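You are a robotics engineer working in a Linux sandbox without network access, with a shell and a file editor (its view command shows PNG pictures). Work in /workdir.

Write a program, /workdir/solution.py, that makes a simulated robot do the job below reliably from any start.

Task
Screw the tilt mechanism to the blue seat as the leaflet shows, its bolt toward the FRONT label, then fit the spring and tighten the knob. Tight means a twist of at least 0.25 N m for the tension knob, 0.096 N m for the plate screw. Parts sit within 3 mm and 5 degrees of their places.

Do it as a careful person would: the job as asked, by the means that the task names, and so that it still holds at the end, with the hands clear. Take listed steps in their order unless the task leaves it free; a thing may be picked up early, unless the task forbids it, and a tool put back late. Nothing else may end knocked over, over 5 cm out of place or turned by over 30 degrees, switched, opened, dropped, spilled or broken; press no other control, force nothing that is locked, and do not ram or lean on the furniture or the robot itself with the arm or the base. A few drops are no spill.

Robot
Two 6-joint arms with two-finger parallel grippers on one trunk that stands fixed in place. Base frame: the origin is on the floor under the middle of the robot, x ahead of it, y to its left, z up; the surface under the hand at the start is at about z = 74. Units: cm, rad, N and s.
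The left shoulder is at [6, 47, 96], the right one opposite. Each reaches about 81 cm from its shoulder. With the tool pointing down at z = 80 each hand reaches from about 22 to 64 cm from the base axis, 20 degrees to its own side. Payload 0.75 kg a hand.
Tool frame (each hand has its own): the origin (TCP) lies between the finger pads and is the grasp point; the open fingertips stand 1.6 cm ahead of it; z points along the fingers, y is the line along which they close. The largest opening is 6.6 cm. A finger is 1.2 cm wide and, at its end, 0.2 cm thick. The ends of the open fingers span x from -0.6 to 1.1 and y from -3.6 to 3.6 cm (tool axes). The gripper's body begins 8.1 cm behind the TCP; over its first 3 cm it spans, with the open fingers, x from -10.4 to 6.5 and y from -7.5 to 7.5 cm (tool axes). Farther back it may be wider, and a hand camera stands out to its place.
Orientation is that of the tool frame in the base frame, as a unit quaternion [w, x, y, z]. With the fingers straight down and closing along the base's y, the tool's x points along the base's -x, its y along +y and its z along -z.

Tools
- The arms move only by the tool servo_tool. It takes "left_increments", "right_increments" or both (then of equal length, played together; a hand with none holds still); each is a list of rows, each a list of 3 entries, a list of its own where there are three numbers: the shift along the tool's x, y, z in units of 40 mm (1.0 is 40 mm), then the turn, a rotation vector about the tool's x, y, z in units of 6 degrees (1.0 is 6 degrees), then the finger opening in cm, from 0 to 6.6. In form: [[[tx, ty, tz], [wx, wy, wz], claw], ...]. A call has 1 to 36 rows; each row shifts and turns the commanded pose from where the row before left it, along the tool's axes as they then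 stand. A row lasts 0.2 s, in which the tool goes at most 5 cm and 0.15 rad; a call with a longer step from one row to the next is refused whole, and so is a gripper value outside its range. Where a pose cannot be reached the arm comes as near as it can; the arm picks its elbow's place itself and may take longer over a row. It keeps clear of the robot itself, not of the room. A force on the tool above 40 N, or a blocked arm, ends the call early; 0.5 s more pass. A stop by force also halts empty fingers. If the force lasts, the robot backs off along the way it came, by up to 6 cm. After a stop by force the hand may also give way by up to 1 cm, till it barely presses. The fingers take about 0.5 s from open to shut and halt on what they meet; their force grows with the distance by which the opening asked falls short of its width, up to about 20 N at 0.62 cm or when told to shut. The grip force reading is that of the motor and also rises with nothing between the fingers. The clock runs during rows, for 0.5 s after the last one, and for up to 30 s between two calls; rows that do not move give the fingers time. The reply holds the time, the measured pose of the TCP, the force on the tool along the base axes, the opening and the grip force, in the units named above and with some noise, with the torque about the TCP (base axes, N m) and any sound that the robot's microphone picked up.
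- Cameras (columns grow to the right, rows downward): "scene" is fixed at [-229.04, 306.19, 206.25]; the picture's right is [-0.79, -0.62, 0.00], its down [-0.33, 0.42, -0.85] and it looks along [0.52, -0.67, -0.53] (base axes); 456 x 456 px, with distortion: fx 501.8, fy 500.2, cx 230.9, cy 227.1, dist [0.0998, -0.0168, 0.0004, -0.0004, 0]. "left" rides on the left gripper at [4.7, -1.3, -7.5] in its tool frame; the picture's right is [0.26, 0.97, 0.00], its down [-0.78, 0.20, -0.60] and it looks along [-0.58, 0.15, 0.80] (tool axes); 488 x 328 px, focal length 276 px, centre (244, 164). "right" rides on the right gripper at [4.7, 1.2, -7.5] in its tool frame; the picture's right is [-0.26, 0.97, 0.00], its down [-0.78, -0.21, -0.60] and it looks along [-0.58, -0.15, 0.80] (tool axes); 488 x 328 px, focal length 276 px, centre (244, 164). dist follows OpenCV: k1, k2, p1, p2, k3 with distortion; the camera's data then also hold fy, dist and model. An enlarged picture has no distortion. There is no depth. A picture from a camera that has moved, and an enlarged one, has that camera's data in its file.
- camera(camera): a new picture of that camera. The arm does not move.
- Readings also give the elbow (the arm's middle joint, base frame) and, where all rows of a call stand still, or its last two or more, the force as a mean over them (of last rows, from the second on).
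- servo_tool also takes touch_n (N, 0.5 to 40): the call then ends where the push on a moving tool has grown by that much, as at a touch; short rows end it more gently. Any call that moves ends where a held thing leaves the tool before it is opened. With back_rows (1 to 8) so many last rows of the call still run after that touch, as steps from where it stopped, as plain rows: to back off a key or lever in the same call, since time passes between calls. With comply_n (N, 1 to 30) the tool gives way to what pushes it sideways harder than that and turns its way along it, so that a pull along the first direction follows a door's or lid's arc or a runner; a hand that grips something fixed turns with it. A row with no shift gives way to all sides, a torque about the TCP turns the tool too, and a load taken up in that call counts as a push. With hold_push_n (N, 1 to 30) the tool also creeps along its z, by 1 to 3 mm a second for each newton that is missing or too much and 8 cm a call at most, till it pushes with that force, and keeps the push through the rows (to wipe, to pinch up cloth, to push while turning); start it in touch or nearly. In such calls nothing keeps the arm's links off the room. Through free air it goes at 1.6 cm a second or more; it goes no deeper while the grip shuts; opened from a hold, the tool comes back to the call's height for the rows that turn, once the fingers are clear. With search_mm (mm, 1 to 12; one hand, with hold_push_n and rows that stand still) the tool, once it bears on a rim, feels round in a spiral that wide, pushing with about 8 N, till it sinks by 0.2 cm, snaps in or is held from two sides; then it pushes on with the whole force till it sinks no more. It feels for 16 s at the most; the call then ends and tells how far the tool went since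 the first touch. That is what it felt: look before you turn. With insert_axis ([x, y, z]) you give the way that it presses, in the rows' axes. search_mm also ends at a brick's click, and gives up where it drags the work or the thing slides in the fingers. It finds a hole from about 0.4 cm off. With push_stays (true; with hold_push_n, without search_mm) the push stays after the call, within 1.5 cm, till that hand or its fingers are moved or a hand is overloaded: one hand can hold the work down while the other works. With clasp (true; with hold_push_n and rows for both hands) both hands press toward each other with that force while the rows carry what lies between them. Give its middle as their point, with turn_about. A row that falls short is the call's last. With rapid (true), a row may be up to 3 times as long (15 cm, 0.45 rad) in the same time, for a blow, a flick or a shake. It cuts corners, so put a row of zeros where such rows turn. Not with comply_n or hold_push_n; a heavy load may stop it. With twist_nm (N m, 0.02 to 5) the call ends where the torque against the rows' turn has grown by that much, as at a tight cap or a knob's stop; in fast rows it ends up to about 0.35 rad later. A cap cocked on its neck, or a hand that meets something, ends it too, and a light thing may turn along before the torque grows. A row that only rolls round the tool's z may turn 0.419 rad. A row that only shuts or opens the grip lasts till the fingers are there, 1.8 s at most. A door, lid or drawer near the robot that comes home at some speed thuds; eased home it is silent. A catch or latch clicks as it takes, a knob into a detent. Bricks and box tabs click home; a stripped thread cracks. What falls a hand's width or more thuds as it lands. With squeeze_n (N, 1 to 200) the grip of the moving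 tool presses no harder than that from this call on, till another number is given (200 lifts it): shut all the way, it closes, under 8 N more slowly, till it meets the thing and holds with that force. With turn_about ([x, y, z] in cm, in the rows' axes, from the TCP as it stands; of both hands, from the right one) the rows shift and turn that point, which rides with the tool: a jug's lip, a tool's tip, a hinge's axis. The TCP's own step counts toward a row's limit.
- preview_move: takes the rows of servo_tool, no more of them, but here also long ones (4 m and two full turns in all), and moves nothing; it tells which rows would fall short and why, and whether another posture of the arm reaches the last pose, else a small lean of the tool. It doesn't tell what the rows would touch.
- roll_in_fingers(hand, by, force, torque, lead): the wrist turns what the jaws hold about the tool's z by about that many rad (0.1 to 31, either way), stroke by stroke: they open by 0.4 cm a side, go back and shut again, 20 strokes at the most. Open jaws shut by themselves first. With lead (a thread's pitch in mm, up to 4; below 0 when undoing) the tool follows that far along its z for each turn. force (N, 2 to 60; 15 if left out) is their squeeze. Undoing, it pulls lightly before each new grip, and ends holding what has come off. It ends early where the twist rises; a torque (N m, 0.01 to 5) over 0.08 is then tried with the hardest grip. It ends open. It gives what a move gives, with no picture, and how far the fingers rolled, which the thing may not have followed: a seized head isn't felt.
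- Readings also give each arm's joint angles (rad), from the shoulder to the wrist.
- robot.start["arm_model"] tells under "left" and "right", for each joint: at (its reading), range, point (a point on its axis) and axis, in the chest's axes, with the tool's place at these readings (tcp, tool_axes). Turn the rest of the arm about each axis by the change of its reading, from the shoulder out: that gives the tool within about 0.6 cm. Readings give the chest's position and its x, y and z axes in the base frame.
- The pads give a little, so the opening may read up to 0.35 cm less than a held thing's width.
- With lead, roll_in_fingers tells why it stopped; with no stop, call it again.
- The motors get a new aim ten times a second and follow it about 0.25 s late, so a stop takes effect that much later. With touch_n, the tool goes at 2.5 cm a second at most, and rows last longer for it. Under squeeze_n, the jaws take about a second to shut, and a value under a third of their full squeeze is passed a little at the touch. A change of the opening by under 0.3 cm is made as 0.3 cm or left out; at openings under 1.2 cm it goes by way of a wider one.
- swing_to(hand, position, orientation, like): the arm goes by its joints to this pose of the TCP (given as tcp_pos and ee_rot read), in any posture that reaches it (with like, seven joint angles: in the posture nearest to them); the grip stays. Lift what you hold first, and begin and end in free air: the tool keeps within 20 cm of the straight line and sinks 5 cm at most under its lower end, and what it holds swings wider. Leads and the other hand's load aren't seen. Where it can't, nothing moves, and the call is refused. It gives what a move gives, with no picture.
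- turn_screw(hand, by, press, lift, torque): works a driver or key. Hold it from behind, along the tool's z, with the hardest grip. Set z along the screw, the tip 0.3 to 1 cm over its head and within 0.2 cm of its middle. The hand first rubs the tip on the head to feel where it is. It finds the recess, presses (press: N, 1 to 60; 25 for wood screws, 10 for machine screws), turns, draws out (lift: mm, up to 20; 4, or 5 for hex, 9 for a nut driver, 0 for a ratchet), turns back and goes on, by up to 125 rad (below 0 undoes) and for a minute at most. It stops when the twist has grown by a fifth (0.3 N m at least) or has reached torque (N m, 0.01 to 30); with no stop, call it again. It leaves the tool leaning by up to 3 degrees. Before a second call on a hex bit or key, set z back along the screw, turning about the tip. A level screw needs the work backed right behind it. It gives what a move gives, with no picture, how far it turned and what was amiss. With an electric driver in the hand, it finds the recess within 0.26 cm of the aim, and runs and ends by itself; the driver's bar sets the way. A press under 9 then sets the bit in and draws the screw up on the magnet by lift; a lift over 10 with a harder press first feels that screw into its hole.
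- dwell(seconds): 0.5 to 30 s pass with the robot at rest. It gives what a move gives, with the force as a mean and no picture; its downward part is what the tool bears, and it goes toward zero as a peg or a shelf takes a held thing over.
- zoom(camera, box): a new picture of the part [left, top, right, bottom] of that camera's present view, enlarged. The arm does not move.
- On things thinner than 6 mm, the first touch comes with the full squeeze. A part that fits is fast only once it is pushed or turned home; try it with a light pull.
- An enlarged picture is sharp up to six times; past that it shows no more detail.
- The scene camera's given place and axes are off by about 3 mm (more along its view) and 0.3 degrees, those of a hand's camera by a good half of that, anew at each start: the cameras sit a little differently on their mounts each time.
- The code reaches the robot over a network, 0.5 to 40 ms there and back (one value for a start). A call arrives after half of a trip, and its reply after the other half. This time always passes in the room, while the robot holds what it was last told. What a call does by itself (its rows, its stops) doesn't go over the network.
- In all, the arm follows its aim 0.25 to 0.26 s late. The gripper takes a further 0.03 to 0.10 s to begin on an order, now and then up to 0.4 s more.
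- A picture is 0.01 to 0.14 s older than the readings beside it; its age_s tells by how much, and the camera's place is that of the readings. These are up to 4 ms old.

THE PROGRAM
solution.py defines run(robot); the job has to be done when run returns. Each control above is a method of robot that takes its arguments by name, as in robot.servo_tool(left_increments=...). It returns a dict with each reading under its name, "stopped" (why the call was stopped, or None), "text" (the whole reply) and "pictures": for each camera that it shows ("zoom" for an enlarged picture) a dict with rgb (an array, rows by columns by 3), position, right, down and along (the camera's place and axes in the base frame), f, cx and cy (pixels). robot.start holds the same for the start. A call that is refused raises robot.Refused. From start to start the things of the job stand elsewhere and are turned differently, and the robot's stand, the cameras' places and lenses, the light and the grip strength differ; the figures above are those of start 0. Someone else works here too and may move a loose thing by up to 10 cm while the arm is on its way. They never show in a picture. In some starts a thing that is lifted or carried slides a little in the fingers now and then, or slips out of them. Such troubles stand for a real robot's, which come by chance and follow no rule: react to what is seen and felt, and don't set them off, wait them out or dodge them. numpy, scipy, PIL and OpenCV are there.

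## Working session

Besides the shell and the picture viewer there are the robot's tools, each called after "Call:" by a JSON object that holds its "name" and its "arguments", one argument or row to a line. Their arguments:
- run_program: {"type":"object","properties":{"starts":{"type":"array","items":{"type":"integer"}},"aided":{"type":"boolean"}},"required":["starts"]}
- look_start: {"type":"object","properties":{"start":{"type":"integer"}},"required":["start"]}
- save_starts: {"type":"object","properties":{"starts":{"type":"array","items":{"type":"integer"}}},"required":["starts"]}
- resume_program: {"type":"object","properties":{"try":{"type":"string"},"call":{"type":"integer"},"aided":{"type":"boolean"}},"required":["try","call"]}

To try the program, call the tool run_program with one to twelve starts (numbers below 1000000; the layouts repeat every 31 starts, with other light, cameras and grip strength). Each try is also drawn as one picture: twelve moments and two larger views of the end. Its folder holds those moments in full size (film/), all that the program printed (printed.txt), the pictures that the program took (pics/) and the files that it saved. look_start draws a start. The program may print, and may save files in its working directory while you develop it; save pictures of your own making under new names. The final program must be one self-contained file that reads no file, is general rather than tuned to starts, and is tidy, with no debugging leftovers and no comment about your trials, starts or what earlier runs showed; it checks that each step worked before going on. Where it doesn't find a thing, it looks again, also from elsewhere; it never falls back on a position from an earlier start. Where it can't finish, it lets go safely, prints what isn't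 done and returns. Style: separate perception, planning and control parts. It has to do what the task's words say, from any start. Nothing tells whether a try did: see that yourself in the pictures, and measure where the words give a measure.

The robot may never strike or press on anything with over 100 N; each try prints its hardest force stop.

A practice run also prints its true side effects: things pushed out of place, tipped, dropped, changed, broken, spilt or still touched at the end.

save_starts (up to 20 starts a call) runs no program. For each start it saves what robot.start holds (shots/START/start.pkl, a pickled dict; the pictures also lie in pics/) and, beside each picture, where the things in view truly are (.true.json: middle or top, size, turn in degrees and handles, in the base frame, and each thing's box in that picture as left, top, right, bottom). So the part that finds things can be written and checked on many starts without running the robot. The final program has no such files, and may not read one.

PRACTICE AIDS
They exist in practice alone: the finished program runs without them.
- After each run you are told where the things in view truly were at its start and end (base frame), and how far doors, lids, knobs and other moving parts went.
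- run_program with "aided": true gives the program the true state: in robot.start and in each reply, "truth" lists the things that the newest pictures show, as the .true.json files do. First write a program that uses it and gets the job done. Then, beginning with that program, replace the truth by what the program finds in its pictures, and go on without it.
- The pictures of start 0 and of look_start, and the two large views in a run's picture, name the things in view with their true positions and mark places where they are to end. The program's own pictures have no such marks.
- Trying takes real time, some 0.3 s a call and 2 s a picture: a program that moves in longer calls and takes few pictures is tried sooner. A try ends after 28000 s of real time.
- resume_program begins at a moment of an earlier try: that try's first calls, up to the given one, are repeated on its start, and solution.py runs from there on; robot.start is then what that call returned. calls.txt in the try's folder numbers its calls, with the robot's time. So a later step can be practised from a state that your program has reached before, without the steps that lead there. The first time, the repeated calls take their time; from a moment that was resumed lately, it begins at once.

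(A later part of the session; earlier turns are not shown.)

```bash
cd /workdir && cat src/25_parts.py src/30_perception.py
```

```text
# ---- the things: their sizes, and the edges by which they are known

TABLE = 74.0


def grid(xs, ys, z=0.0):
    return np.array([[(x, y, z) for x in xs] for y in ys])


class Seat:
    """Frame: the middle of the inserts, on the upturned underside; x toward the FRONT label."""

    TOP = TABLE + 5.8
    HOLES = np.array([[10.5, 7.5, 0], [-10.5, 7.5, 0], [-10.5, -7.5, 0], [10.5, -7.5, 0]])
    NUT = [Outline.circle([0, 0, 0], 0.92), Outline.circle([0, 0, 0], 0.29, -1, count=24),
           Outline.circle([0, 0, 0], 0.92, shade=warmth, count=24)]
    BORE, BORE_DEPTH = 0.3, 1.52
    LABEL = grid(np.linspace(12.8, 15.2, 7), np.linspace(-3.5, 3.5, 15))


def mirrored(quarter):
    """A polygon from its corners in the first quadrant."""
    half = np.vstack([quarter, np.array(quarter)[::-1] * [-1, 1]])
    return np.vstack([half, -half])


class Mechanism:
    """Frame: the middle of the holes, on the plate's underside; x toward the bolt."""

    NAME, STEP, PERIOD, SCORE, SHARE = "tilt mechanism", 0.3, 2 * math.pi, 0.35, 0.35
    PLATE, HOLE = 0.28, 0.367
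    BOLT = np.array([5.5, 0.0, 9.76])
    BOLT_END = [Outline.circle([0, 0, 0], 0.3, count=70, glossy=True), Outline.circle([0, 0, -0.2], 0.4, glossy=True)]
    RIM = Outline.polygon(mirrored([(11.52, 0.5), (11.65, 3.3), (12.0, 6.0), (12.0, 8.3), (11.5, 8.9), (9.3, 8.9),
                                    (8.7, 8.2), (8.05, 6.85), (6.8, 5.6), (4.6, 4.8), (0.5, 4.64)]),
                          PLATE, -1, 0.6, depth=-PLATE)
    MARKS = [Outline.rectangle((-10.0, -2.3), (-8.0, 2.3), PLATE), Outline.circle([-2.2, 0, 5.08], 1.9, count=32),
             Outline.circle([-2.2, 0, 5.08], 1.5, -1, count=32)]
    EDGES = [RIM] + MARKS
    BOXES = [((-12, -9, 0), (12, 9, 0.3)), ((-4.7, -2.8, 0), (8.2, 2.8, 4.0)), ((-4.1, -1.9, 0), (-0.3, 1.9, 5.1)),
             ((5.0, -0.5, 0), (6.0, 0.5, 9.8)), ((-3.4, 0, 0), (-1.6, 13, 3.2)), ((-5.5, 12, 0), (0.5, 19.7, 3.2))]
    SPHERES = ([(x, y, 0.6, 0.6) for x in (-11.4, 11.4) for y in (-8.3, -3, 3, 8.3)]
               + [(x, 0, 2.5, 2.8) for x in (-3, 2, 6)] + [(5.5, 0, 9, 0.8), (-2.5, 11, 2.3, 1), (-2.5, 17.5, 2.3, 2.2)])
    WEIGHT, WIDTH = 11.0, 5.57
    GRIPS = [Pose([0.3, 0, z], leaning(0, deg(lean))) for z, lean in ((2.3, 0), (2.3, 12), (2.6, 25), (3.0, 38))]
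    # Places on the housing's walls that a fingertip can push, and the way of the push.
    PUSHES = np.array([[(x, -2.8, 3.0), (0, 1, 0)] for x in (-3.9, 0.8, 3.0, 7.4)]
                      + [[(x, 2.8, 3.0), (0, -1, 0)] for x in (0.3, 3.0, 7.4)]
                      + [[(x, y, 3.0), (way, 0, 0)] for x, way in ((-4.7, 1), (8.2, -1)) for y in (-1.9, 0, 1.9)]
                      + [[(x, 2.8 * side, 3.0), unit((way, -side, 0))] for x, way in ((-4.7, 1), (8.2, -1)) for side in (-1, 1)])
    MIDDLE_OF_WEIGHT, GYRATION = np.array([0.8, 0.6, 0.0]), 8.0


class ScrewBlock:
    NAME, STEP, PERIOD, SCORE, SHARE = "screw block", 0.25, math.pi, 0.25, 0.4
    EDGES = [Outline.rectangle((-7.5, -2.2), (7.5, 2.2), 2.0, shade=redness, depth=2.0)]
    HEADS = np.array([[x, 0, 3.15] for x in (-5.25, -1.75, 1.75, 5.25)])
    BOXES = [((-7.5, -2.2, 0), (7.5, 2.2, 2.0)), ((-5.8, -0.5, 0), (5.8, 0.5, 3.15))]


class Screw:
    """Frame: the middle of the head's top."""

    TIP = np.array([0.0, 0.0, -2.0])
    WIDTH = 1.0
    STANDING = Seat.TOP + 1.3
    ON_PLATE = [Outline.circle([0, 0, 0], 0.41, count=70), Outline.circle([0, 0, -0.13], 0.525, count=70, glossy=True)]
    ON_WOOD = [Outline.circle([0, 0, -0.13], 0.525, -1, count=90, shade=redness)]
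    SPHERES = [(0, 0, -0.3, 0.55), (0, 0, -1.6, 0.4)]

    @staticmethod
    def pinch(head, R):
        """The tool's pose that holds the head by the lower corner of the fingertips."""
        return Pose(head - 0.25 * UP - R @ [-0.33 * R[2, 0], 0.0, 1.3], R)


class Spring:
    NAME, STEP, PERIOD, SCORE, SHARE = "spring", 0.12, 0, 0.4, 0.3
    HEIGHT = 4.0
    EDGES = [Outline.circle([0, 0, 3.8], 1.05, -1), Outline.circle([0, 0, 3.8], 1.43, -1, shade=warmth, depth=-3.6)]
    BOXES = [((-1.5, -1.5, 0), (1.5, 1.5, HEIGHT))]
    SPHERES = [(0, 0, 1, 1.8), (0, 0, 3, 1.8)]
    GRIP, OPENING, WIDTHS, SEATED = 2.7, 5.0, (2.6, 3.15), Seat.TOP + 4.05


class Knob:
    NAME, STEP, PERIOD, SCORE, SHARE = "tension knob", 0.15, 0, 0.55, 0.5
    HEIGHT = 4.8
    EDGES = [Outline.circle([0, 0, HEIGHT], 2.08), Outline.circle([0, 0, HEIGHT], 0.42, -1, count=24)]
    BOXES = [((-2.6, -2.6, 0), (2.6, 2.6, HEIGHT))]
    SPHERES = [(0, 0, 2.4, 3.3)]
    GRIP, OPENING, WIDTHS, SEATED = 3.4, 6.6, (4.3, 5.5), Seat.TOP + 6.25
    PITCH, TRAVEL = 0.125, 0.75


class ToolBlock:
    """Frame: x toward the electric driver's hole."""

    NAME, STEP, PERIOD, SCORE, SHARE = "tool block", 0.3, math.pi, 0.2, 0.3
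    EDGES = [Outline.rectangle((-9.5, -3.5), (9.5, 3.5), 7.0, shade=redness, depth=7.0, spacing=0.4)]
    HOLE = np.array([4.2, 0.0, 0.6])
    MOUTH = [Outline.circle([0, 0, 0], 0.6, -1, count=80)]
    BOXES = [((-9.5, -3.5, 0), (9.5, 3.5, 7.0)), ((-6.0, -1.8, 0), (-2.4, 1.8, 19.7))]


class Driver:
    """Frame: the tip of the bit."""

    NAME, STEP, PERIOD, SCORE, SHARE = "electric screwdriver", 0.08, math.pi / 2, 0.3, 0.35
    LENGTH = 22.0
    EDGES = [Outline.polygon(mirrored([(0.5, 0.08), (0.08, 0.08), (0.08, 0.5)]), LENGTH, -1, 0.08, shade=warmth),
             Outline.rectangle((-2.05, -2.05), (2.05, 2.05), LENGTH - 0.2, shade=warmth, depth=10.5)]
    BOXES = [((-2.1, -2.6, 8.6), (2.1, 2.1, LENGTH)), ((-0.4, -0.4, 0), (0.4, 0.4, 9))]
    SPHERES = [(0, 0, z, 2.6) for z in (12.5, 16, 19.8)] + [(0, 0, 10, 2.2)] + [(0, 0, z, 0.5) for z in (0.5, 2, 3.5, 5, 6.5)]
    WEIGHT, WIDTH = 3.5, 4.16

    @staticmethod
    def grip(height, face):
        """A grip from the side with the camera on top, from where it sees the bit."""
        return Pose(height * UP, leaning(face * math.pi / 2, deg(76), math.pi))

    @staticmethod
    def body(eye):
        """The sides and the lower edge of the yellow body as they show from an eye before one of its faces."""
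        front = np.round(unit(eye * [1, 1, 0]))
        side = np.cross(UP, front)
        a, b = (1.45 * (front + k * side) + 11.85 * UP for k in (-1, 1))
        return [Outline.flank(start, end, 0.65, eye, toward, shade=yellowness)
                for start, end, toward in ((a, a + 9 * UP, -side), (b, b + 9 * UP, side), (a, b, front))]

    @staticmethod
    def bit(eye):
        """The end of the bit and the side of it that the way bar leaves free, as they show from such an eye."""
        front = np.round(unit(eye * [1, 1, 0]))
        side = unit(eye * [1, 1, 0] - front * (eye @ front))
        end = Outline.circle([0, 0, 0.95], 0.3, count=70)
        return [end.part(end.outward @ unit(2 * front + side) > -0.1),
                Outline.flank(0.95 * UP, 2 * UP, 0.3, eye, side, 0.1), Outline.flank(2.2 * UP, 5 * UP, 0.33, eye, side)]


# ---- finding the things

def locate(views, kind, centre, half, yaw=None, needed=0.6):
    """Looks for an upright thing of a kind within half of a centre, and near a yaw if that is given."""
    if kind.PERIOD == 0:
        yaws = [0.0]
    else:
        turn = 1.5 * kind.STEP / max(np.linalg.norm(o.points[:, :2], axis=1).max() for o in kind.EDGES)
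        yaws = np.arange(0, kind.PERIOD, turn) if yaw is None else yaw + np.arange(-3, 4) * turn
    fits = [fit_outlines(views, kind.EDGES, pose, 2 * kind.STEP, "xyt" if kind.PERIOD else "xy", needed)
            for score, pose in search(views, kind.EDGES, centre, half, kind.STEP, yaws, 2, needed) if score > kind.SCORE]
    pose, share = max(fits, key=lambda fit: fit[1], default=(None, 0.0))
    return pose if share > kind.SHARE else None


def stands_at(view, kind, pose):
    """Whether a picture from any side shows a round thing at a place."""
    score = search([view], kind.EDGES, pose.p, 0.4, kind.STEP, needed=0.25)[0][0]
    print('      stands %.2f' % score)
    return score > 0.6 * kind.SCORE


def find_hole(view, centre, half):
    """The middle of a hole in the plate, on the seat's level; None if none shows."""
    top, foot = (Outline.circle([0, 0, z], Mechanism.HOLE, count=90, glossy=True) for z in (Mechanism.PLATE, 0.0))
    far_side = foot.outward @ (view.pose.p - centre) < -0.3 * norm((view.pose.p - centre)[:2])
    score, pose = search([view], [top, foot.part(far_side)], centre, half, 0.015)[0]
    return pose.p if score > 0.36 else None


def find_nut_below(view, hole, half):
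    """The middle of the insert that shows through a hole of the plate; None if none shows."""
    step, sight = 0.012, view.pose.p - hole
    plan, parallax = Plan(view, hole, half + 0.32, step), sight[:2] / sight[2]
    cells = np.arange(len(plan.seen)) - len(plan.seen) // 2
    spots = np.dstack(np.meshgrid(cells, cells)) * step
    for height in (0.0, Mechanism.PLATE):
        plan.seen &= np.linalg.norm(spots + height * parallax, axis=-1) < Mechanism.HOLE - 0.015
    spokes = Outline.circle([0, 0, 0], 1.0, count=150).outward[:, :2]
    rim, floor = Seat.BORE * spokes, Seat.BORE * spokes + Seat.BORE_DEPTH * parallax
    shown = np.linalg.norm(floor, axis=1) < Seat.BORE - 0.03
    places = np.round(np.vstack([rim, floor[shown]]) / step).astype(int) + 26
    score = 0
    for image, values in zip([*plan.slopes(brightness), plan.seen], [*-np.vstack([spokes, spokes[shown]]).T, -0.45]):
        kernel = np.zeros((53, 53), np.float32)
        np.add.at(kernel, (places[:, 1], places[:, 0]), values)
        score = score + cv2.filter2D(image.astype(np.float32), -1, kernel, borderType=cv2.BORDER_CONSTANT)
    return hole + np.r_[spots[score > 0.93 * score.max()].mean(0), 0] if score.max() > 14 else None


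def find_hole_and_nut(view, centre, half):
    """A hole of the plate and the insert below it (nan if that is hidden); None if no hole shows."""
    hole = find_hole(view, centre, half)
    nut = None if hole is None else find_nut_below(view, hole, 0.6)
    return None if hole is None else (hole, np.full(3, np.nan) if nut is None else nut)


def find_head(view, centre, half, on_wood):
    """The middle of an upright screw's head, on the level of centre; None if none shows."""
    score, pose = search([view], Screw.ON_WOOD if on_wood else Screw.ON_PLATE, centre, half, 0.02)[0]
    print('      head %.2f' % score, pose.p - centre)
    return pose.p if score > (0.7 if on_wood else 0.45) else None


def find_bolt(view, centre, half):
    """The middle of the bolt's end; None if it does not show."""
    score, pose = search([view], Mechanism.BOLT_END, centre, half, 0.02)[0]
    print('      bolt %.2f' % score, pose.p - centre)
    return pose.p if score > 0.45 else None


def find_mouth(view, centre, half):
    """The middle of the driver's empty hole in the tool block; None if it does not show."""
    score, pose = search([view], ToolBlock.MOUTH, centre, half, 0.03)[0]
    print('      mouth %.2f' % score, pose.p - centre)
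    return pose.p if score > 0.6 else None


def find_held_driver(view, pose):
    """The pose of the driver in the camera's own hand, by its body; None if it is not there."""
    view.gap += 4   # the fingers pass behind the outline
    for reach in (1.2, 0.4, 0.1):
        pose, share = fit_outlines([view], Driver.body(pose.inverse()(view.pose.p)), pose, reach, "xyzabt", 0.3)
    print('      body %.2f' % share)
    return pose if share > 0.3 else None


def find_bit(view, pose):
    """The held driver's pose, sharpened by an enlarged picture of its bit."""
    eye = view.pose.p
    parts = [part.at(pose, eye) for part in Driver.bit(pose.inverse()(eye))]
    sights = np.vstack([part.points for part in parts]) - eye
    level = (eye - pose.p + sights * (pose.p[2] - eye[2]) / sights[:, 2:]) * [1, 1, 0]
    outline = Outline(level, np.vstack([part.outward for part in parts]), faint, glossy=True)
    score, found = search([view], [outline], pose.p, 0.25, 0.015)[0]
    print('      bit %.2f' % score, pose.inverse()(found.p))
    return Pose(found.p, pose.R) if score > 0.45 else pose


def find_nuts(view, centre, half):
    """The seat's threaded inserts that show in a view, as points on the seat's level."""
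    found = []
    for score, pose in search([view], Seat.NUT, centre, half, 0.1, count=6):
        if score > 0.55 and view.shows(Outline.circle(pose.p, 1.0).points, 3, 0.3).all():
            pose, share = fit_outlines([view], Seat.NUT[:2], pose, 0.25)
            if share > 0.55:
                found.append(pose.p)
    return np.array(found).reshape(-1, 3)


def fit_level(model, found):
    """The level pose that brings model points nearest to found points."""
    a, b = model - model.mean(0), found - found.mean(0)
    R = rot_z(math.atan2((a[:, 0] * b[:, 1] - a[:, 1] * b[:, 0]).sum(), (a[:, :2] * b[:, :2]).sum()))
    return Pose(found.mean(0) - R @ model.mean(0), R)


def fit_some(model, found, slack):
    """The level pose that brings four or three model points within slack of found ones; None if there is none."""
    known = np.flatnonzero(np.isfinite(found).all(1))
    for count in (4, 3):
        fits = [(fit_level(model[some], found[some]), some) for some in map(list, itertools.combinations(known, count))]
        miss, pose = min(((np.abs(pose(model[some]) - found[some]).max(), pose) for pose, some in fits),
                         key=lambda fit: fit[0], default=(math.inf, None))
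        if miss < slack:
            return pose
    return None


def apart(one, other):
    """How far the four holes lie from each other, at worst, in two poses."""
    return np.linalg.norm(one(Seat.HOLES) - other(Seat.HOLES), axis=1).max()


def seat_from_nuts(found):
    """The seat's pose but for a half turn, from three or four inserts; None if they form no such pattern."""
    for count in (4, 3):
        for chosen in itertools.permutations(found, count):
            for model in (Seat.HOLES[:count], Seat.HOLES[-count:]):
                pose = fit_level(model, np.array(chosen))
                if np.linalg.norm(pose(model) - chosen, axis=1).max() < 1.6:
                    return pose
    return None


def label_side(views, seat):
    """+1 if the yellow FRONT label lies toward the pose's x, -1 if it lies opposite, 0 if that is unclear."""
    shares = []
    for side in (1, -1):
        spots = seat(Seat.LABEL * [side, 1, 1])
        values = np.concatenate([warmth(view.sample(spots))[view.shows(spots, 2, 0.3)] for view in views])
        shares.append((values > 0.7).mean() if len(values) > 30 else None)
    front, back = shares
    if front is None or back is None or abs(front - back) < 0.3:
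        return 0
    return 1 if front > back else -1


class Calibration:
    """Fits both arms' errors and the seat's place to sightings of the seat's inserts."""

    def __init__(self, arms):
        self.arms = arms
        self.sightings = []

    def add(self, view, seat, found):
        """Notes the found inserts that lie near their expected places; gives their number."""
        gaps = np.linalg.norm(seat(Seat.HOLES)[:, None] - found, axis=2)
        pairs = [(k, row.argmin()) for k, row in enumerate(gaps) if len(row) and row.min() < 5]
        if pairs:
            holes, picks = np.array(pairs).T
            self.sightings.append((view, holes, view.project(found[picks])))
        return len(pairs)

    def solve(self, seat):
        """Gives the seat's pose and each view's miss in pixels."""
        size = len(Arm.SPREAD)

        def misses(values):
            for i, arm in enumerate(self.arms):
                arm.calibrate(values[3 + i * size:3 + (i + 1) * size] * Arm.SPREAD)
            holes = seat.nudged(np.array([values[0], values[1], 0, 0, 0, values[2] / 20]))(Seat.HOLES)
            return [view.project(holes[which]) - pixels for view, which, pixels in self.sightings]

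        def residuals(values):
            return np.concatenate([miss.ravel() / 0.25 for miss in misses(values)] + [values[:3] / 10, values[3:] / 1.5])

        begin = np.concatenate([np.zeros(3)] + [arm.values / Arm.SPREAD for arm in self.arms])
        values = least_squares(residuals, begin, loss="soft_l1", f_scale=3, max_nfev=30, ftol=1e-5).x
        errors = np.array([np.abs(miss).max() for miss in misses(values)])
        return seat.nudged(np.array([values[0], values[1], 0, 0, 0, values[2] / 20])), errors

    @staticmethod
    def telling(arm, postures, points, count):
        """Of many postures, the few whose pictures of the points tell most about the arm's errors."""
        values, slopes = arm.values, []
        views = [View(arm, q, 6.6) for q in postures]
        shown = [points[view.shows(points, 20, 0.8)] for view in views]
        for change in np.vstack([np.zeros(len(values)), np.diag(0.1 * Arm.SPREAD)]):
            arm.calibrate(values + change)
            slopes.append([view.project(part).ravel() for view, part in zip(views, shown)])
        arm.calibrate(values)
        gains = [np.array(pixels[1:]) - pixels[0] for pixels in zip(*slopes)]
        gains = [J @ J.T / (0.1 * 0.25) ** 2 for J in gains]
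        known, chosen = np.eye(len(values)), []
        for _ in range(min(count, len(gains))):
            chosen.append(max((i for i in range(len(gains)) if i not in chosen),
                              key=lambda i: np.linalg.slogdet(known + gains[i])[1]))
            known = known + gains[chosen[-1]]
        return [postures[i] for i in chosen]
```

```bash
cd /workdir && cat src/40_planning.py
```

```text
# ======================================================================================
# Planning
# ======================================================================================

class Box:
    """An obstacle: the span from low to high in some frame."""

    def __init__(self, low, high, frame=Pose()):
        self.centre = frame(np.add(low, high) / 2)
        self.R = frame.R
        self.half = np.subtract(high, low) / 2

    def distance(self, points):
        d = np.abs((points - self.centre) @ self.R) - self.half
        return np.linalg.norm(np.maximum(d, 0), axis=-1) + np.minimum(d.max(-1), 0)

    def blocks(self, eye, points):
        """Which lines of sight from the eye to the points pass through the box."""
        a = (eye - self.centre) @ self.R
        d = (np.atleast_2d(points) - eye) @ self.R + 1e-9
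        t0, t1 = (-self.half - a) / d, (self.half - a) / d
        return np.maximum(np.minimum(t0, t1).max(-1), 0) < np.minimum(np.maximum(t0, t1).min(-1), 0.97)


class Body:
    """Spheres (x, y, z, radius) that cover an arm, its gripper and what that holds."""

    FINGERTIP = [(0.0, 0.1, 1.0, 0.7), (0.1, 0.3, -0.5, 1.1)]
    FINGER = [(0.2, 0.7, -2.5, 1.7), (-1.3, 1.2, -5.0, 1.7), (1.9, 1.2, -5.0, 1.7)]
    PALM = ([(x, y, -8.4, 1.8) for x in (-1.1, 1.1) for y in (-6.3, -3.2, 0.0, 3.2, 6.3)]
            + [(-1.2, 0, -11.5, 3.7), (-6.0, 0, -12.0, 2.9), (-9.3, 0, -11.4, 3.2), (-1.0, 0, -15.5, 3.5)])
    ALONG = np.linspace(0.0, 1.0, 8)[:, None]

    def __init__(self, arm):
        self.arm = arm
        self.opening = 6.6
        self.load = np.zeros((0, 4))
        self.weight = 0.0

    def overloaded(self, postures):
        """For each posture, whether the load on the shoulder is such that it can only hold or sink."""
        elbow, wrist, R = self.arm.links(postures)
        out = np.linalg.norm((wrist - self.arm.shoulder)[:, :2], axis=1, keepdims=True)
        out = (wrist - self.arm.shoulder) * [1, 1, 0] / out
        elbow, wrist, tool = ((v * out).sum(1) for v in (elbow - self.arm.shoulder, wrist - self.arm.shoulder, R[:, :, 2]))
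        return 8.2 * elbow + 10.1 * wrist + 66 * tool + 1.12 * self.weight * (wrist + self.arm.hand * tool) > 1025

    def hand_spheres(self, tips, load):
        fingers = [(x, side * (y + self.opening / 2), z, r) for side in (-1, 1)
                   for x, y, z, r in self.FINGER + (self.FINGERTIP if tips else [])]
        camera = [(3.3, 1.2 * self.arm.side, -8.6, 1.0), (5.3, 1.2 * self.arm.side, -8.0, 1.4)]
        return np.vstack([fingers, self.PALM, camera] + ([self.load] if tips and load else []))

    def spheres(self, postures, tips=True, load=True):
        """Centres (posture, sphere, xyz) and radii: eight on the forearm, eight on the upper arm, then the hand."""
        elbow, wrist, R = self.arm.links(postures)
        hand = self.hand_spheres(tips, load)
        centres = np.concatenate([
            wrist[:, None] + self.ALONG * (elbow - wrist)[:, None],
            elbow[:, None] + 0.7 * self.ALONG * (self.arm.shoulder - elbow)[:, None],
            wrist[:, None] + (hand[:, :3] + [0, 0, self.arm.hand]) @ R.transpose(0, 2, 1)], axis=1)
        return centres, np.r_[[3.4] * 8, [4.5] * 8, hand[:, 3]]


class Planner:
    """Finds postures and paths for one arm among the obstacles and the other arm."""

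    MARGIN = 2.0
    LEVER = np.array([50.0, 55.0, 45.0, 16.0, 24.0, 13.0])
    STYLES = [(0, 0), (15, 0), (15, 180), (27, 0), (27, 180), (38, 0), (46, 0), (52, 0), (56, 0)]
    AZIMUTHS = (0, 10, -10, 25, -25, 45, -45, 70, -70, 100, -100, 135, -135, 180)
    TRUNK = Box([-30, -60, 0], [12, 60, 99]), Box([-30, -18, 0], [12, 18, 190])

    def __init__(self, body, obstacles):
        """obstacles maps names to lists of boxes."""
        self.body = body
        self.arm = body.arm
        self.obstacles = obstacles
        self.other = None
        self.random = np.random.default_rng(0)

    def clearance(self, postures, ignore=(), tips=True):
        """For each posture, the least distance to anything that it should not touch."""
        centres, radii = self.body.spheres(postures, tips)
        hand, sizes = centres[:, 16:], radii[16:]
        gaps = [box.distance(centres) - radii for name, boxes in self.obstacles.items()
                if name not in ignore for box in boxes]
        gaps += [box.distance(hand) - sizes for box in self.TRUNK]
        gaps.append(self.gaps(hand, sizes, centres[:, 3:16], radii[3:16]) + 1.5)
        if "other arm" not in ignore:
            gaps.append(self.gaps(centres, radii, *self.other.body.spheres(self.other.q)) - 0.5)
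        return np.min([gap.min(1) for gap in gaps], axis=0)

    @staticmethod
    def gaps(a, ra, b, rb):
        square = (a * a).sum(-1)[..., None] + (b * b).sum(-1)[:, None] - 2 * a @ b.transpose(0, 2, 1)
        return (np.sqrt(np.maximum(square, 0)) - rb).min(-1) - ra

    def strain(self, q):
        """How awkward a posture is: stretched, near a joint's end, or with the wrist nearly straight."""
        room = np.minimum(q - Arm.LOW, Arm.HIGH - q)
        return (np.sum(np.maximum(0.3 - room, 0)) * 6 + max(0.35 - abs(q[4]), 0) * 8
                + max(0.65 - q[2], 0) * 5 + max(q[2] - 2.3, 0) * 2)

    def distance(self, a, b):
        return np.linalg.norm((a - b) * self.LEVER, axis=-1)

    def line(self, start, goal, step=2.0):
        """Postures along a straight line from a posture to a pose; None if a part is out of reach."""
        begin = self.arm.tool(start)
        count = max(1, math.ceil(max(norm(goal.p - begin.p), 20 * norm(log_rot(goal.R @ begin.R.T))) / step))
        path = [start]
        for i in range(1, count + 1):
            q = self.arm.solve(begin.toward(goal, i / count), path[-1], 0.02)
            if q is None or np.abs(q - path[-1]).max() > 0.7:
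                return None
            path.append(q)
        return path

    def vantages(self, target, distance, slant, count, ignore=(), margin=3.0):
        """Random free postures whose camera looks at a target from a range of distances and of angles to the vertical."""
        found = []
        for _ in range(60 * count):
            turns = self.random.uniform([-math.pi, slant[0], -math.pi], [math.pi, slant[1], math.pi])
            R = leaning(*turns)
            sight = R @ unit(np.r_[self.random.normal(size=2) * [0.1, 0.15] + [0, -0.1], 1.0])
            camera = Pose(target - sight * self.random.uniform(*distance), R)
            found += [q for q in self.arm.postures(camera @ self.arm.mount.inverse(), 0.1) if abs(q[4]) > 0.15]
            if len(found) >= 3 * count:
                break
        found = np.array(found).reshape(-1, 6)
        return list(found[self.clearance(found, ignore) > margin]) if len(found) else []

    def in_sight(self, q, points, ignore=(), border=12):
        """Which points the camera would show at a posture, with nothing in the way."""
        view = View(self.arm, q, self.body.opening, spheres=self.other.cover())
        seen, eye = view.shows(points, border, 0.5), view.pose.p
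        for name, boxes in self.obstacles.items():
            for box in boxes if name not in ignore else ():
                seen &= ~box.blocks(eye, points)
        return seen

    def in_order(self, start, postures):
        """The postures, each time going on to the nearest."""
        left, ordered = list(postures), [start]
        while left:
            ordered.append(left.pop(int(self.distance(np.array(left), ordered[-1]).argmin())))
        return ordered[1:]

    def leg(self, a, b, steady):
        """Close-set postures from a to b: a straight joint move, or one that keeps the hand's tilt."""
        count = 2 + int(self.distance(a, b) / 2.0)
        return self.arm.between(a, b, count + 1) if steady else np.linspace(a, b, count)

    def route(self, start, goal, steady=False, ignore=(), rounds=500):
        """The corners of a free path between two postures, or None."""
        ends = np.array([start, goal])
        at_ends = self.clearance(ends, ignore)

        def free(a, b, sense=1):
            """How far one gets from a toward b (with sense -1: in coming from there); None if nowhere."""
            steps = self.leg(a, b, steady)
            if steps is None:
                return None
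            near_ends = (at_ends - 0.3 + 0.12 * self.distance(steps[:, None], ends)).min(1)
            good = self.clearance(steps, ignore) >= np.minimum(self.MARGIN, near_ends)
            good[1:] &= (sense * np.diff(steps[:, 1]) > -0.001) | ~self.body.overloaded(steps[1:])
            return b if good.all() else steps[good.argmin() - 2] if good.argmin() > 3 else None

        if steady and start[4] * goal[4] < 0:
            return None
        path = [start, goal] if free(start, goal) is goal else self._grow(start, goal, free, steady, rounds)
        return path and self._shorten(path, free, steady)

    def _sample(self, anchor, steady):
        """A random posture round another one, likelier above it and nearer to the robot."""
        if not steady and self.body.overloaded(anchor)[0] and self.random.random() < 0.7:
            return np.clip(anchor + self.random.normal(size=6) * [0.1, 0, 0.25, 0.7, 0.7, 0.7], Arm.LOW + 0.05, Arm.HIGH - 0.05)
        pose = self.arm.tool(anchor)
        while True:
            wide = self.random.random()
            turn = rot_z(self.random.normal() * 1.5 * wide)
            if not steady:
                turn = turn @ exp_rot(self.random.normal(size=3) * 0.6 * wide)
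            shift = (self.random.normal(size=3) * [16, 22, 9] + [-4, 0, 10]) * wide + 2 * UP
            found = [q for q in self.arm.postures(Pose(pose.p + shift, turn @ pose.R))
                     if not steady or q[4] * anchor[4] > 0]
            if found:
                return found[self.random.integers(len(found))]

    def _grow(self, start, goal, free, steady, rounds):
        """Grows a tree from each end until they meet."""
        trees = [[(start, None)], [(goal, None)]]

        def reach(tree, target):
            index = int(self.distance(np.array([q for q, _ in tree]), target).argmin())
            reached = free(tree[index][0], target, 1 if tree is trees[0] else -1)
            if reached is not None:
                tree.append((reached, index))
            return reached

        for turn in range(rounds):
            one, other = trees[turn % 2], trees[1 - turn % 2]
            anchors = trees[self.random.integers(2)]
            reached = reach(one, self._sample(anchors[int(len(anchors) * self.random.random() ** 2)][0], steady))
            if reached is not None and reach(other, reached) is reached:
                halves = []
                for tree in trees:
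                    halves.append([tree[-1]])
                    while halves[-1][-1][1] is not None:
                        halves[-1].append(tree[halves[-1][-1][1]])
                return [q for q, _ in halves[0][::-1] + halves[1][1:]]
        return None

    def _shorten(self, path, free, steady):
        def without_detours(path):
            kept = [0]
            while kept[-1] < len(path) - 1:
                kept.append(next(j for j in range(len(path) - 1, kept[-1], -1)
                                 if j == kept[-1] + 1 or free(path[kept[-1]], path[j]) is path[j]))
            return [path[i] for i in kept]

        path = without_detours(path)
        for _ in range(14 * (len(path) - 2)):
            i = self.random.integers(1, len(path) - 1)
            side = self.leg(path[i], path[i + self.random.choice([-1, 1])], steady)
            across = self.leg(path[i - 1], path[i + 1], steady)
            if across is not None:
                side = self.leg(path[i], across[self.random.integers(len(across))], steady)
            moved = None if side is None else side[len(side) // 3]
            if moved is not None and free(path[i - 1], moved) is moved and free(moved, path[i + 1]) is path[i + 1]:
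                path[i] = moved
        return without_detours(path)

    def grips(self, pose_for, opening, back, ignore=(), head_on=False):
        """For each lean and roll that reaches the pose for that orientation: the cost, the pose and the posture before it.

        The hand comes from back cm above, or, head on, from that far back along its fingers.
        """
        found, kept, self.body.opening = {}, self.body.opening, opening
        bearing = self.arm.bearing(pose_for(DOWN).p)
        for (lean, roll), azimuth in itertools.product(self.STYLES, self.AZIMUTHS):
            pose = pose_for(leaning(bearing + deg(azimuth), deg(lean), deg(roll)))
            for strain, q, before in self.stands(pose, pose.R[:, 2] if head_on else -UP, back, (*ignore, "other arm"))[:1]:
                cost = strain + (lean / 45) ** 2 + 0.1 * np.abs(q[3:]).sum()
                if cost < found.get((lean, roll), (math.inf,))[0]:
                    found[lean, roll] = cost, pose, before
        self.body.opening = kept
        return found

    @staticmethod
    def pair(takes, puts):
        """Of grips for taking and for putting, the cheapest two of one style, each as (pose, posture before); or None."""
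        style = min(takes.keys() & puts.keys(), key=lambda style: takes[style][0] + puts[style][0], default=None)
        return style and (takes[style][1:], puts[style][1:])

    def stroke(self, point, ignore=()):
        """Postures 5 degrees apart for the longest clockwise turn of the tool about the vertical through a point."""
        best, bearing = (0.0, []), self.arm.bearing(point)
        for lean in (0, 20, 30, 40, 48, 55, 62):
            run = []
            for azimuth in range(160, -161, -5):
                found = [q for q in self.arm.postures(Pose(point, leaning(bearing + deg(azimuth), deg(lean))), 0.08)
                         if q[4] > 0.15 and q[2] > 0.5 and self.clearance([q], ignore)[0] > 1.2]
                run = run + found if run and found and np.abs(found[0] - run[-1]).max() < 0.5 else found
                best = max(best, (len(run) * (1 - lean / 250), run), key=lambda option: option[0])
        return best[1]

    def stands(self, pose, way, back, ignore=(), margin=0.5):
        """The postures for a pose that the hand can come up to along a way: (strain, posture, posture back cm before)."""
        found = []
        for q in self.arm.postures(pose, 0.04):
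            path = self.line(q, pose.shifted(-back * np.asarray(way))) if q[2] > 0.42 and abs(q[4]) > 0.12 else None
            if path is not None and path[-1][2] > 0.3 and self.clearance(path, ignore, tips=False).min() > margin:
                found.append((max(self.strain(path[0]), self.strain(path[-1])), q, path[-1]))
        return sorted(found, key=lambda stand: stand[0])
```

```bash
cd /workdir && cat src/50_control.py src/60_task.py
```

```text
# ======================================================================================
# Control
# ======================================================================================

class Dropped(Failure):
    """What a hand held has left it."""


class Bumped(Failure):
    """A move was ended by something in its way."""


class Tight(Failure):
    """A turn was ended by the twist against it."""


class NoPath(Failure):
    """No free way leads to a posture."""


class Link:
    """The connection to the robot; keeps the newest readings."""

    def __init__(self, robot):
        self.robot = robot
        self.reading = robot.start
        self.at_rest = True
        self.clicks = 0

    def call(self, tool, **arguments):
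        reply = getattr(self.robot, tool)(**arguments)
        self.clicks += "heard: click" in reply["text"]
        if "left_tcp_pos" in reply:
            self.reading = reply
            self.at_rest = tool == "dwell"
        return reply


class Hand:
    """Moves one arm, making up for the sag and the friction of its soft joints."""

    OPEN = 6.6
    STIFFNESS = np.array([70.0, 270.0, 200.0, 55.0, 150.0, 30.0]) * 100   # N cm per rad
    SAG = np.array([0.0, 3.1, 2.5, 11.0, 7.0, 0.0]) / 1000                # rad per N m of the arm's weight
    FRICTION = np.array([2.8, 2.3, 2.0, 2.5, 3.3, 2.8]) / 1000            # rad by which a moving joint trails
    GRIND = np.array([0.0, 1.7, 1.8, 8.0, 1.5, 0.0]) / 1000               # more of that per N m that it bears

    def __init__(self, link, name, obstacles):
        self.link = link
        self.name = name
        self.arm = Arm(name, link.robot.start)
        self.body = Body(self.arm)
        self.planner = Planner(self.body, obstacles)
        self.opening = self.OPEN
        self.bias = np.zeros(6)
        self._joints = None, None
        self.lag = np.zeros(6)
        self.pivot = None
        self.command = self.origin = self.q

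    # ---- readings

    @property
    def q(self):
        if self._joints[0] is not self.link.reading:
            self._joints = self.link.reading, self.arm.joints_of(self.link.reading)
        return self._joints[1]

    @property
    def pose(self):
        return self.arm.tool(self.q)

    @property
    def gap(self):
        return self.link.reading[self.name + "_finger_gap"]

    def cover(self):
        """Centres and radii of spheres that cover the arm and its gripper."""
        centres, radii = self.body.spheres(self.q, load=False)
        return centres[0], radii

    def rest(self, seconds=0.5):
        """Stands still; gives the mean force on the tool."""
        reply = self._check(self.link.call("dwell", seconds=seconds))
        return np.array(reply.get(self.name + "_mean force", reply[self.name + "_force"]))

    # ---- single calls

    def _check(self, reply):
        if reply["stopped"]:
            self.command = self.q
            kind = Dropped if "left the tool" in reply["stopped"] else Tight if "torque grew" in reply["stopped"] else Bumped
            raise kind(f"{self.name} hand: {reply['stopped']}")
        return reply

    def aim(self, command, splits=3):
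        """Sends the joints straight to a command."""
        pose = self.arm.chain(command)[0]
        try:
            reply = self.link.call("swing_to", hand=self.name, position=pose.p.tolist(),
                                   orientation=np.roll(Rotation.from_matrix(pose.R).as_quat(), 1).tolist(),
                                   like=np.insert(command, 2, 0.0).tolist())
        except self.link.robot.Refused:
            if not splits or self.planner.distance(command, self.command) < 4:
                return self.lead([self.command, command])
            self.aim((self.command + command) / 2, splits - 1)
            return self.aim(command, splits - 1)
        self.command = np.array(command)
        return self._check(reply)

    def play(self, rows, **options):
        for i in range(0, len(rows), 36):
            reply = self._check(self.link.call("servo_tool", **{self.name + "_increments": rows[i:i + 36]}, **options))
        return reply

    def grip(self, opening, rows=3, **options):
        """Opens or shuts the fingers; gives the gap."""
        self.opening = opening
        self.play([[[0, 0, 0], [0, 0, 0], opening]] * rows, **options)
        self.body.opening = self.gap
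        return self.gap

    def picture(self, around=None, span=None):
        """A picture of this hand's camera; with a point and a span (cm), enlarged to show that much round it."""
        if not self.link.at_rest:
            self.rest()
        view = View(self.arm, self.q, self.gap)
        zoom = 1.0 if around is None else min(6.0, SIZE[1] * view.grain(around) / span)
        if zoom < 1.2:
            reply = self.link.call("camera", camera=self.name)
        else:
            corner = np.clip(view.project(around) - SIZE / zoom / 2, 0, SIZE - SIZE / zoom)
            reply = self.link.call("zoom", camera=self.name, box=[*corner.tolist(), *(corner + SIZE / zoom).tolist()])
        return View(self.arm, self.q, self.gap, next(iter(reply["pictures"].values())), self.planner.other.cover())

    # ---- moves

    def offset(self, q, sense, point=(0.0, 0.0, 0.0), push=(0.0, 0.0, 0.0)):
        """By how much to overshoot a posture when the joints move in a sense and a point of the tool pushes."""
        own = self.arm.weight(q)
        extra = (self.arm.jacobian(q)[2] * self.body.weight + self.arm.jacobian(q, point)[:3].T @ push)
        friction = self.FRICTION + self.GRIND * np.abs(own - extra / 100)
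        return self.bias - self.SAG * own + extra / self.STIFFNESS + sense * friction

    def move(self, q):
        """A straight joint move."""
        self.origin = self.q
        self.aim(q + self.offset(q, np.clip((q - self.q) / 0.003, -1, 1)))

    def lead(self, commands, pace=0.12, **options):
        """Sends the joints smoothly through close-set commands, the first being the present one; pace is a row's turn."""
        poses, rows = [self.arm.chain(q)[0] for q in commands], []
        for i, (a, b) in enumerate(zip(poses, poses[1:])):
            ease = 2 if i in (0, len(poses) - 2) else 1
            parts = ease * math.ceil(max(norm(b.p - a.p) / 3, norm(log_rot(a.R.T @ b.R)) / pace, 0.1))
            for k in range(parts):
                step = a.toward(b, k / parts).inverse() @ a.toward(b, (k + 1) / parts)
                rows.append([(step.p / 4).tolist(), (log_rot(step.R) / deg(6)).tolist(), self.opening])
        self.command = commands[-1]
        self.play(rows, **options)

    def follow(self, path, pace=0.12, **options):
        """Goes smoothly through close-set postures, the first being the present one."""
        self.lead([self.command] + [b + self.offset(b, np.clip((b - a) / 0.002, -1, 1)) for a, b in zip(path, path[1:])],
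                  pace, **options)

    def travel(self, goal, ignore=()):
        """Goes to a posture by a planned path; a hand that holds something heavy keeps its tilt."""
        steady = self.body.weight > 5
        path = self.planner.route(self.q, goal, steady, ignore)
        if path is None:
            raise NoPath(f"no free path for the {self.name} hand")
        self.bias *= 0.5
        for a, b in zip(path, path[1:]):
            if steady:
                self.follow(self.planner.leg(a, b, steady))
            else:
                parts = math.ceil(max(self.planner.distance(a, b) / 45, np.abs(b - a).max() / 1.6, 0.1))
                for q in np.linspace(a, b, parts + 1)[1:]:
                    self.move(q)

    def visit(self, goal):
        """Tries to travel to a posture that is not essential; after a bump the arm goes back. Tells if it got there."""
        try:
            self.travel(goal)
        except NoPath:
            return False
        except Bumped:
            self.move(self.origin)
            return False
        return True

    def posture(self, pose, swivel=False):
        """The posture for a pose close by. An overloaded shoulder stays if the held thing may turn about a pivot instead."""
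        if self.pivot is not None and self.body.overloaded(self.q)[0] and pose.p[2] > self.pose.p[2] - 2:
            return self.arm.without_shoulder(self.q, pose, self.pivot, swivel)
        q = self.arm.solve(pose, self.q, 0.0)
        if q is None or np.abs(q - self.q).max() > 1.0:
            raise Failure(f"the {self.name} hand cannot reach {pose.p.round(1)} from where it is")
        return q

    def rate(self, goal, way):
        """How the joints turn for each cm that the tool comes along a way up to a pose."""
        return (self.posture(goal) - self.posture(goal.shifted(-0.1 * way))) / 0.1

    def slide(self, goal, step=1.5):
        """Goes to a pose along a straight line."""
        path = self.planner.line(self.q, goal, step)
        if path is None:
            raise Failure(f"the {self.name} hand cannot reach {goal.p.round(1)} in a straight line")
        self.follow(path)

    def approach(self, goal, point=(0.0, 0.0, 0.0), way=-UP, within=0.04, tries=8):
        """Comes up to a pose along a way, again and again, until a point of the tool lands true."""
        rate = self.rate(goal, way)
        sense = np.where(rate < 0, -1.0, 1.0)
        for attempt in range(tries):
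            q = self.posture(goal)
            back = q - sense * np.clip(np.abs(rate), 0.012, 0.1)
            self.aim(back + self.offset(back, -sense))
            self.aim(q + self.offset(q, sense))
            self.bias += (q - self.q) / (attempt + 1.2)
            miss = self.pose(point) - goal(point)
            aside = norm(miss - way * (miss @ way))
            if aside < within * (1 + 0.1 * attempt) and abs(miss @ way) < 0.15:
                break
        self.lag = self.command - q
        return aside

    def advance(self, goal, point=(0.0, 0.0, 0.0), press=0.0):
        """Goes on after an approach, with the joints trailing as they did there. A point of the tool may press down (N)."""
        q = self.posture(goal)
        self.aim(q + self.lag - press * self.arm.jacobian(q, point)[2] / self.STIFFNESS)
        return (self.pose(point) - goal(point))[2]

    def step(self, goal, way=-UP):
        """A short move along a way."""
        q = self.posture(goal)
        self.aim(q + self.offset(q, np.clip(self.rate(goal, way) / 0.002, -1, 1)))

    def rise(self, *heights):
        """Goes straight up to these heights over where it is, step by step."""
        begin = self.pose
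        for height in heights:
            self.step(begin.shifted(height * UP), UP)

    def shove(self, point, way, distance, back):
        """Pushes what a point of the tool meets close by over a distance, then backs off. Gives how far that went.

        The arm is a soft spring: it is wound up in steps no longer than what is left to go, so nothing overshoots.
        """
        begin, J = self.pose, self.arm.jacobian(self.q, point)
        give = way @ J[:3] @ (J[:3].T @ way / self.STIFFNESS)
        sense = np.clip(np.linalg.solve(J, np.r_[way, 0, 0, 0]) / 0.002, -1, 1)
        wound = gone = moved = 0.0
        touch = None
        while moved < distance - 0.03 and wound / give < 15 and (touch is not None or gone < 2.2):
            step = float(np.clip(0.7 * (distance - moved), 0.07, 0.6)) if wound / give > 2 else min(0.25, 2 * give)
            q = self.posture(begin.shifted((gone + step) * way))
            self.aim(q + self.offset(q, sense, point, wound / give * way))
            went = (self.pose(point) - begin(point)) @ way - gone
            gone, wound = gone + went, wound + step - went
            touch = None if wound < max(0.7 * give, 0.14) else gone if touch is None else touch
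            moved = 0.0 if touch is None or wound / give < 2 else gone - touch - 0.04
            print('      shove F %.1f step %.2f went %.3f moved %.2f' % (wound / give, step, went, moved), (self.pose(point) - begin(point) - gone * way).round(2))
        self.step(begin.shifted(gone * way), -way)
        self.step(begin.shifted((gone - back) * way), -way)
        return moved

    def relax(self):
        """Stops pushing on whatever the hand touches."""
        self.aim(self.q + self.offset(self.q, np.zeros(6)))

    def hold(self, spheres, frame, weight=0.0, pivots=False):
        """Notes that the hand now holds a thing that lies at a frame, and if it may turn about that frame's vertical."""
        self.pivot = self.pose.inverse()(frame.p) if pivots else None
        spheres = np.array(spheres, float)
        self.body.load = np.c_[(self.pose.inverse() @ frame)(spheres[:, :3]), spheres[:, 3]]
        self.body.weight = weight

    def release(self, opening):
        self.body.load, self.body.weight, self.pivot = np.zeros((0, 4)), 0.0, None
        self.grip(opening)

# ======================================================================================
# The job
# ======================================================================================

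class Bench:
    """The two hands, what is known of the things, and the ways to look at them."""

    MIDDLE = np.array([50.0, 2.0, Seat.TOP])
    UNSEEN = ("unseen on the left", "unseen on the right")

    def __init__(self, robot):
        self.link = Link(robot)
        self.obstacles = {
            "table": [Box([12, -300, 0], [300, 300, TABLE])],
            "wall": [Box([-50, -300, 0], [300, -61, 300])],
            "seat": [Box([18, -25, TABLE], [85, 30, Seat.TOP])],
            "leaflet": [Box([62, -40, TABLE], [300, 40, 103])],
            "unseen on the left": [Box([25, 18, TABLE], [90, 62, 86])],
            "unseen on the right": [Box([15, -52, TABLE], [90, -12, 80]), Box([40, -52, TABLE], [90, -20, 98])]}
        self.left, self.right = (Hand(self.link, name, self.obstacles) for name in ("left", "right"))
        self.left.planner.other, self.right.planner.other = self.right, self.left
        self.seat = None
        self.places = {}
        self.heads = [None] * 4

    def other(self, hand):
        return hand.planner.other

    def park(self, hand):
        """Takes an empty hand out of the other one's way."""
        spot = hand.arm.shoulder + [26, -hand.arm.side * 2, 16]
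        hand.travel(hand.arm.solve(Pose(spot, DOWN), np.zeros(6)))

    def make_room(self, hand, goal):
        """Parks the other hand if it is near this one's way."""
        way, other = np.linspace(hand.q, goal, 8), self.other(hand)
        if Planner.gaps(*hand.body.spheres(way), *other.body.spheres(other.q)).min() < 10:
            self.park(other)

    def watch(self, hand, points, distance, slant, times=1, views=4, ignore=()):
        """Goes from vantage to vantage until each point has been shown so many times; yields at each."""
        points, ignore = points.reshape(-1, 3), self.UNSEEN + tuple(ignore)
        if hand.opening < Hand.OPEN and not len(hand.body.load):
            hand.grip(Hand.OPEN)
        postures = [q for k in hand.planner.random.integers(len(points), size=6) for q in hand.planner.vantages(
            (points[k] + points.mean(0)) / 2, distance, slant, 10)]
        shown = np.array([hand.planner.in_sight(q, points, ignore) for q in postures]).reshape(-1, len(points))
        wanted, eyes = np.full(len(points), times), []
        for _ in range(views):
            gains = (shown * (wanted > 0)).mean(1) / max((wanted > 0).mean(), 0.2)
            for i, q in enumerate(postures):
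                sight = unit(hand.arm.camera(q).p - points.mean(0))
                likeness = max((max(0.0, 1 - norm(sight - eye) / 0.6) for eye in eyes), default=0.0)
                gains[i] *= (1 - 0.7 * likeness) / (1 + hand.planner.distance(q, hand.q) / 500)
            if not postures or gains.max() < 0.1:
                return
            best = int(gains.argmax())
            if hand.visit(postures[best]):
                eyes.append(unit(hand.arm.camera(hand.q).p - points.mean(0)))
                wanted -= shown[best]
                yield
            shown[best] = False

    # ---- loose things

    def note(self, kind, pose):
        self.places[kind] = pose
        self.obstacles[kind.NAME] = [Box(low, high, pose) for low, high in kind.BOXES]

    def survey(self, hand, centre, half, ignore=()):
        """Pictures that together show a square of the table or the seat."""
        region = centre + grid(np.linspace(-1, 1, 9), np.linspace(-1, 1, 9)) * np.r_[np.ones(2) * half, 0] + UP
        return [hand.picture() for _ in self.watch(hand, region, (30, 44), (0, deg(40)), 2, 7, ignore)]

    def find(self, hand, kind, centres, half):
        """Looks for a thing within half of one of some centres, from ever new places."""
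        for attempt in range(3):
            views = self.survey(hand, centres[0], half + 3 * attempt, [kind.NAME])
            for centre in centres if views else ():
                pose = locate(views, kind, centre, half + 6 + 3 * attempt)
                if pose is not None:
                    return self.note(kind, pose)
        raise Failure(f"the {kind.NAME} was not found")

    def inspect(self, hand, spot, finder, ignore=(), views=2):
        """Shows a finder enlarged pictures of a spot from nearly above, from new places until it finds something."""
        points, looked = spot + grid([-1, 1], [-1, 1], 0.3), 0
        for distance, slant in (((14, 24), 25), ((18, 32), 35), ((20, 40), 50)):
            for _ in self.watch(hand, points, distance, (0, deg(slant)), views, views - looked, ignore):
                found, looked = finder(hand.picture(spot, 3.5)), looked + 1
                if found is not None:
                    return found
            if looked == views:
                return None
        if not looked:
            raise Failure(f"the {hand.name} hand gets no view of {spot.round(1)}")
        return None

    def survey_tools(self):
        """Finds the things that lie to the right of the seat."""
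        centre = np.array([self.seat.p[0] + 1, -29.0, TABLE])
        self.park(self.left)
        views, kinds = [], [ToolBlock, ScrewBlock, Spring, Knob]
        for attempt in range(4):
            views += self.survey(self.right, centre, np.array([24, 14]) + 3 * attempt)
            for kind in kinds:
                pose = None if kind in self.places else locate(views, kind, centre, 27 + 3 * attempt)
                if pose is not None:
                    self.note(kind, pose)
            if all(kind in self.places for kind in kinds):
                self.obstacles[Driver.NAME] = [Box([-7, -3, 0], [7, 3, 23], self.places[ToolBlock])]
                del self.obstacles["unseen on the right"]
                return
        raise Failure("not found: " + ", ".join(kind.NAME for kind in kinds if kind not in self.places))

    def check(self, kind, views, half=1.5):
        """Finds a thing at about its noted place. Gives how far it has shifted, or None if it is not there."""
        old = self.places[kind]
        pose = locate(views, kind, old.p, half, old.yaw, 0.25)
        if pose is None:
            return None
        self.note(kind, pose)
        return norm(pose.p - old.p)

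    def look_again(self, hand, kind):
        """Finds a round thing anew: at its noted place from nearly above, else round about. Gives how far it has shifted."""
        old = self.places[kind].p
        for _ in range(3):
            top = self.places[kind].p + kind.HEIGHT * UP
            views = [hand.picture() for _ in self.watch(
                hand, top + grid([-2, 2], [-2, 2], 0.3), (17, 26), (0, deg(25)), 2, 2, [kind.NAME])]
            if views and self.check(kind, views) is not None:
                return norm(self.places[kind].p - old)
            self.find(hand, kind, [old], 12)
        raise Failure(f"the {kind.NAME} is not seen well")

    # ---- the seat, and the arms' errors

    def set_seat(self, pose):
        self.seat = pose
        self.obstacles["seat"] = [Box([-18, -19, -5.8], [18, 19, 0], pose)]
        self.obstacles["leaflet"] = [Box([pose.p[0] + behind, pose.p[1] - 38, TABLE], [300, pose.p[1] + 38, top])
                                     for behind, top in ((20, 79), (23, 86), (26, 102))]

    def spot_seat(self, hand):
        """Finds the seat's inserts anywhere before the robot."""
        region = self.MIDDLE + grid(np.linspace(-17, 17, 7), np.linspace(-14, 14, 7))
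        for _ in self.watch(hand, region, (34, 46), (0, deg(45)), times=6, views=8, ignore=("leaflet",)):
            seat = seat_from_nuts(find_nuts(hand.picture(), self.MIDDLE, 34))
            if seat is not None:
                return seat
        raise Failure("the seat's inserts were not found")

    def calibrate(self):
        """Looks at the seat's inserts from many postures, to learn the seat's place and both arms' errors."""
        self.park(self.right)
        for _ in range(3):
            self.set_seat(self.spot_seat(self.left))
            calibration = Calibration([self.left.arm, self.right.arm])
            for hand in (self.left, self.right):
                self.park(self.other(hand))
                holes = self.seat(Seat.HOLES)
                postures = hand.planner.vantages(self.seat.p, (24, 40), (0, deg(62)), 50, margin=4.5)
                for hole in holes:
                    postures += hand.planner.vantages(hole, (14, 22), (0, deg(62)), 8, margin=4.5)
                for q in hand.planner.in_order(hand.q, calibration.telling(hand.arm, postures, holes, 12)):
                    if hand.visit(q):
                        view = hand.picture()
                        if calibration.add(view, self.seat, find_nuts(view, self.seat.p, 18)):
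                            self.seat, errors = calibration.solve(self.seat)
            views = [view for view, _, _ in calibration.sightings]
            side = label_side(views, self.seat)
            if side and min(sum(view.arm is arm for view in views) for arm in calibration.arms) >= 8 \
                    and np.percentile(errors, 90) < 1.2:
                self.set_seat(self.seat @ Pose(R=rot_z(0 if side > 0 else math.pi)))
                return errors
        raise Failure("the pictures of the seat do not agree")
```

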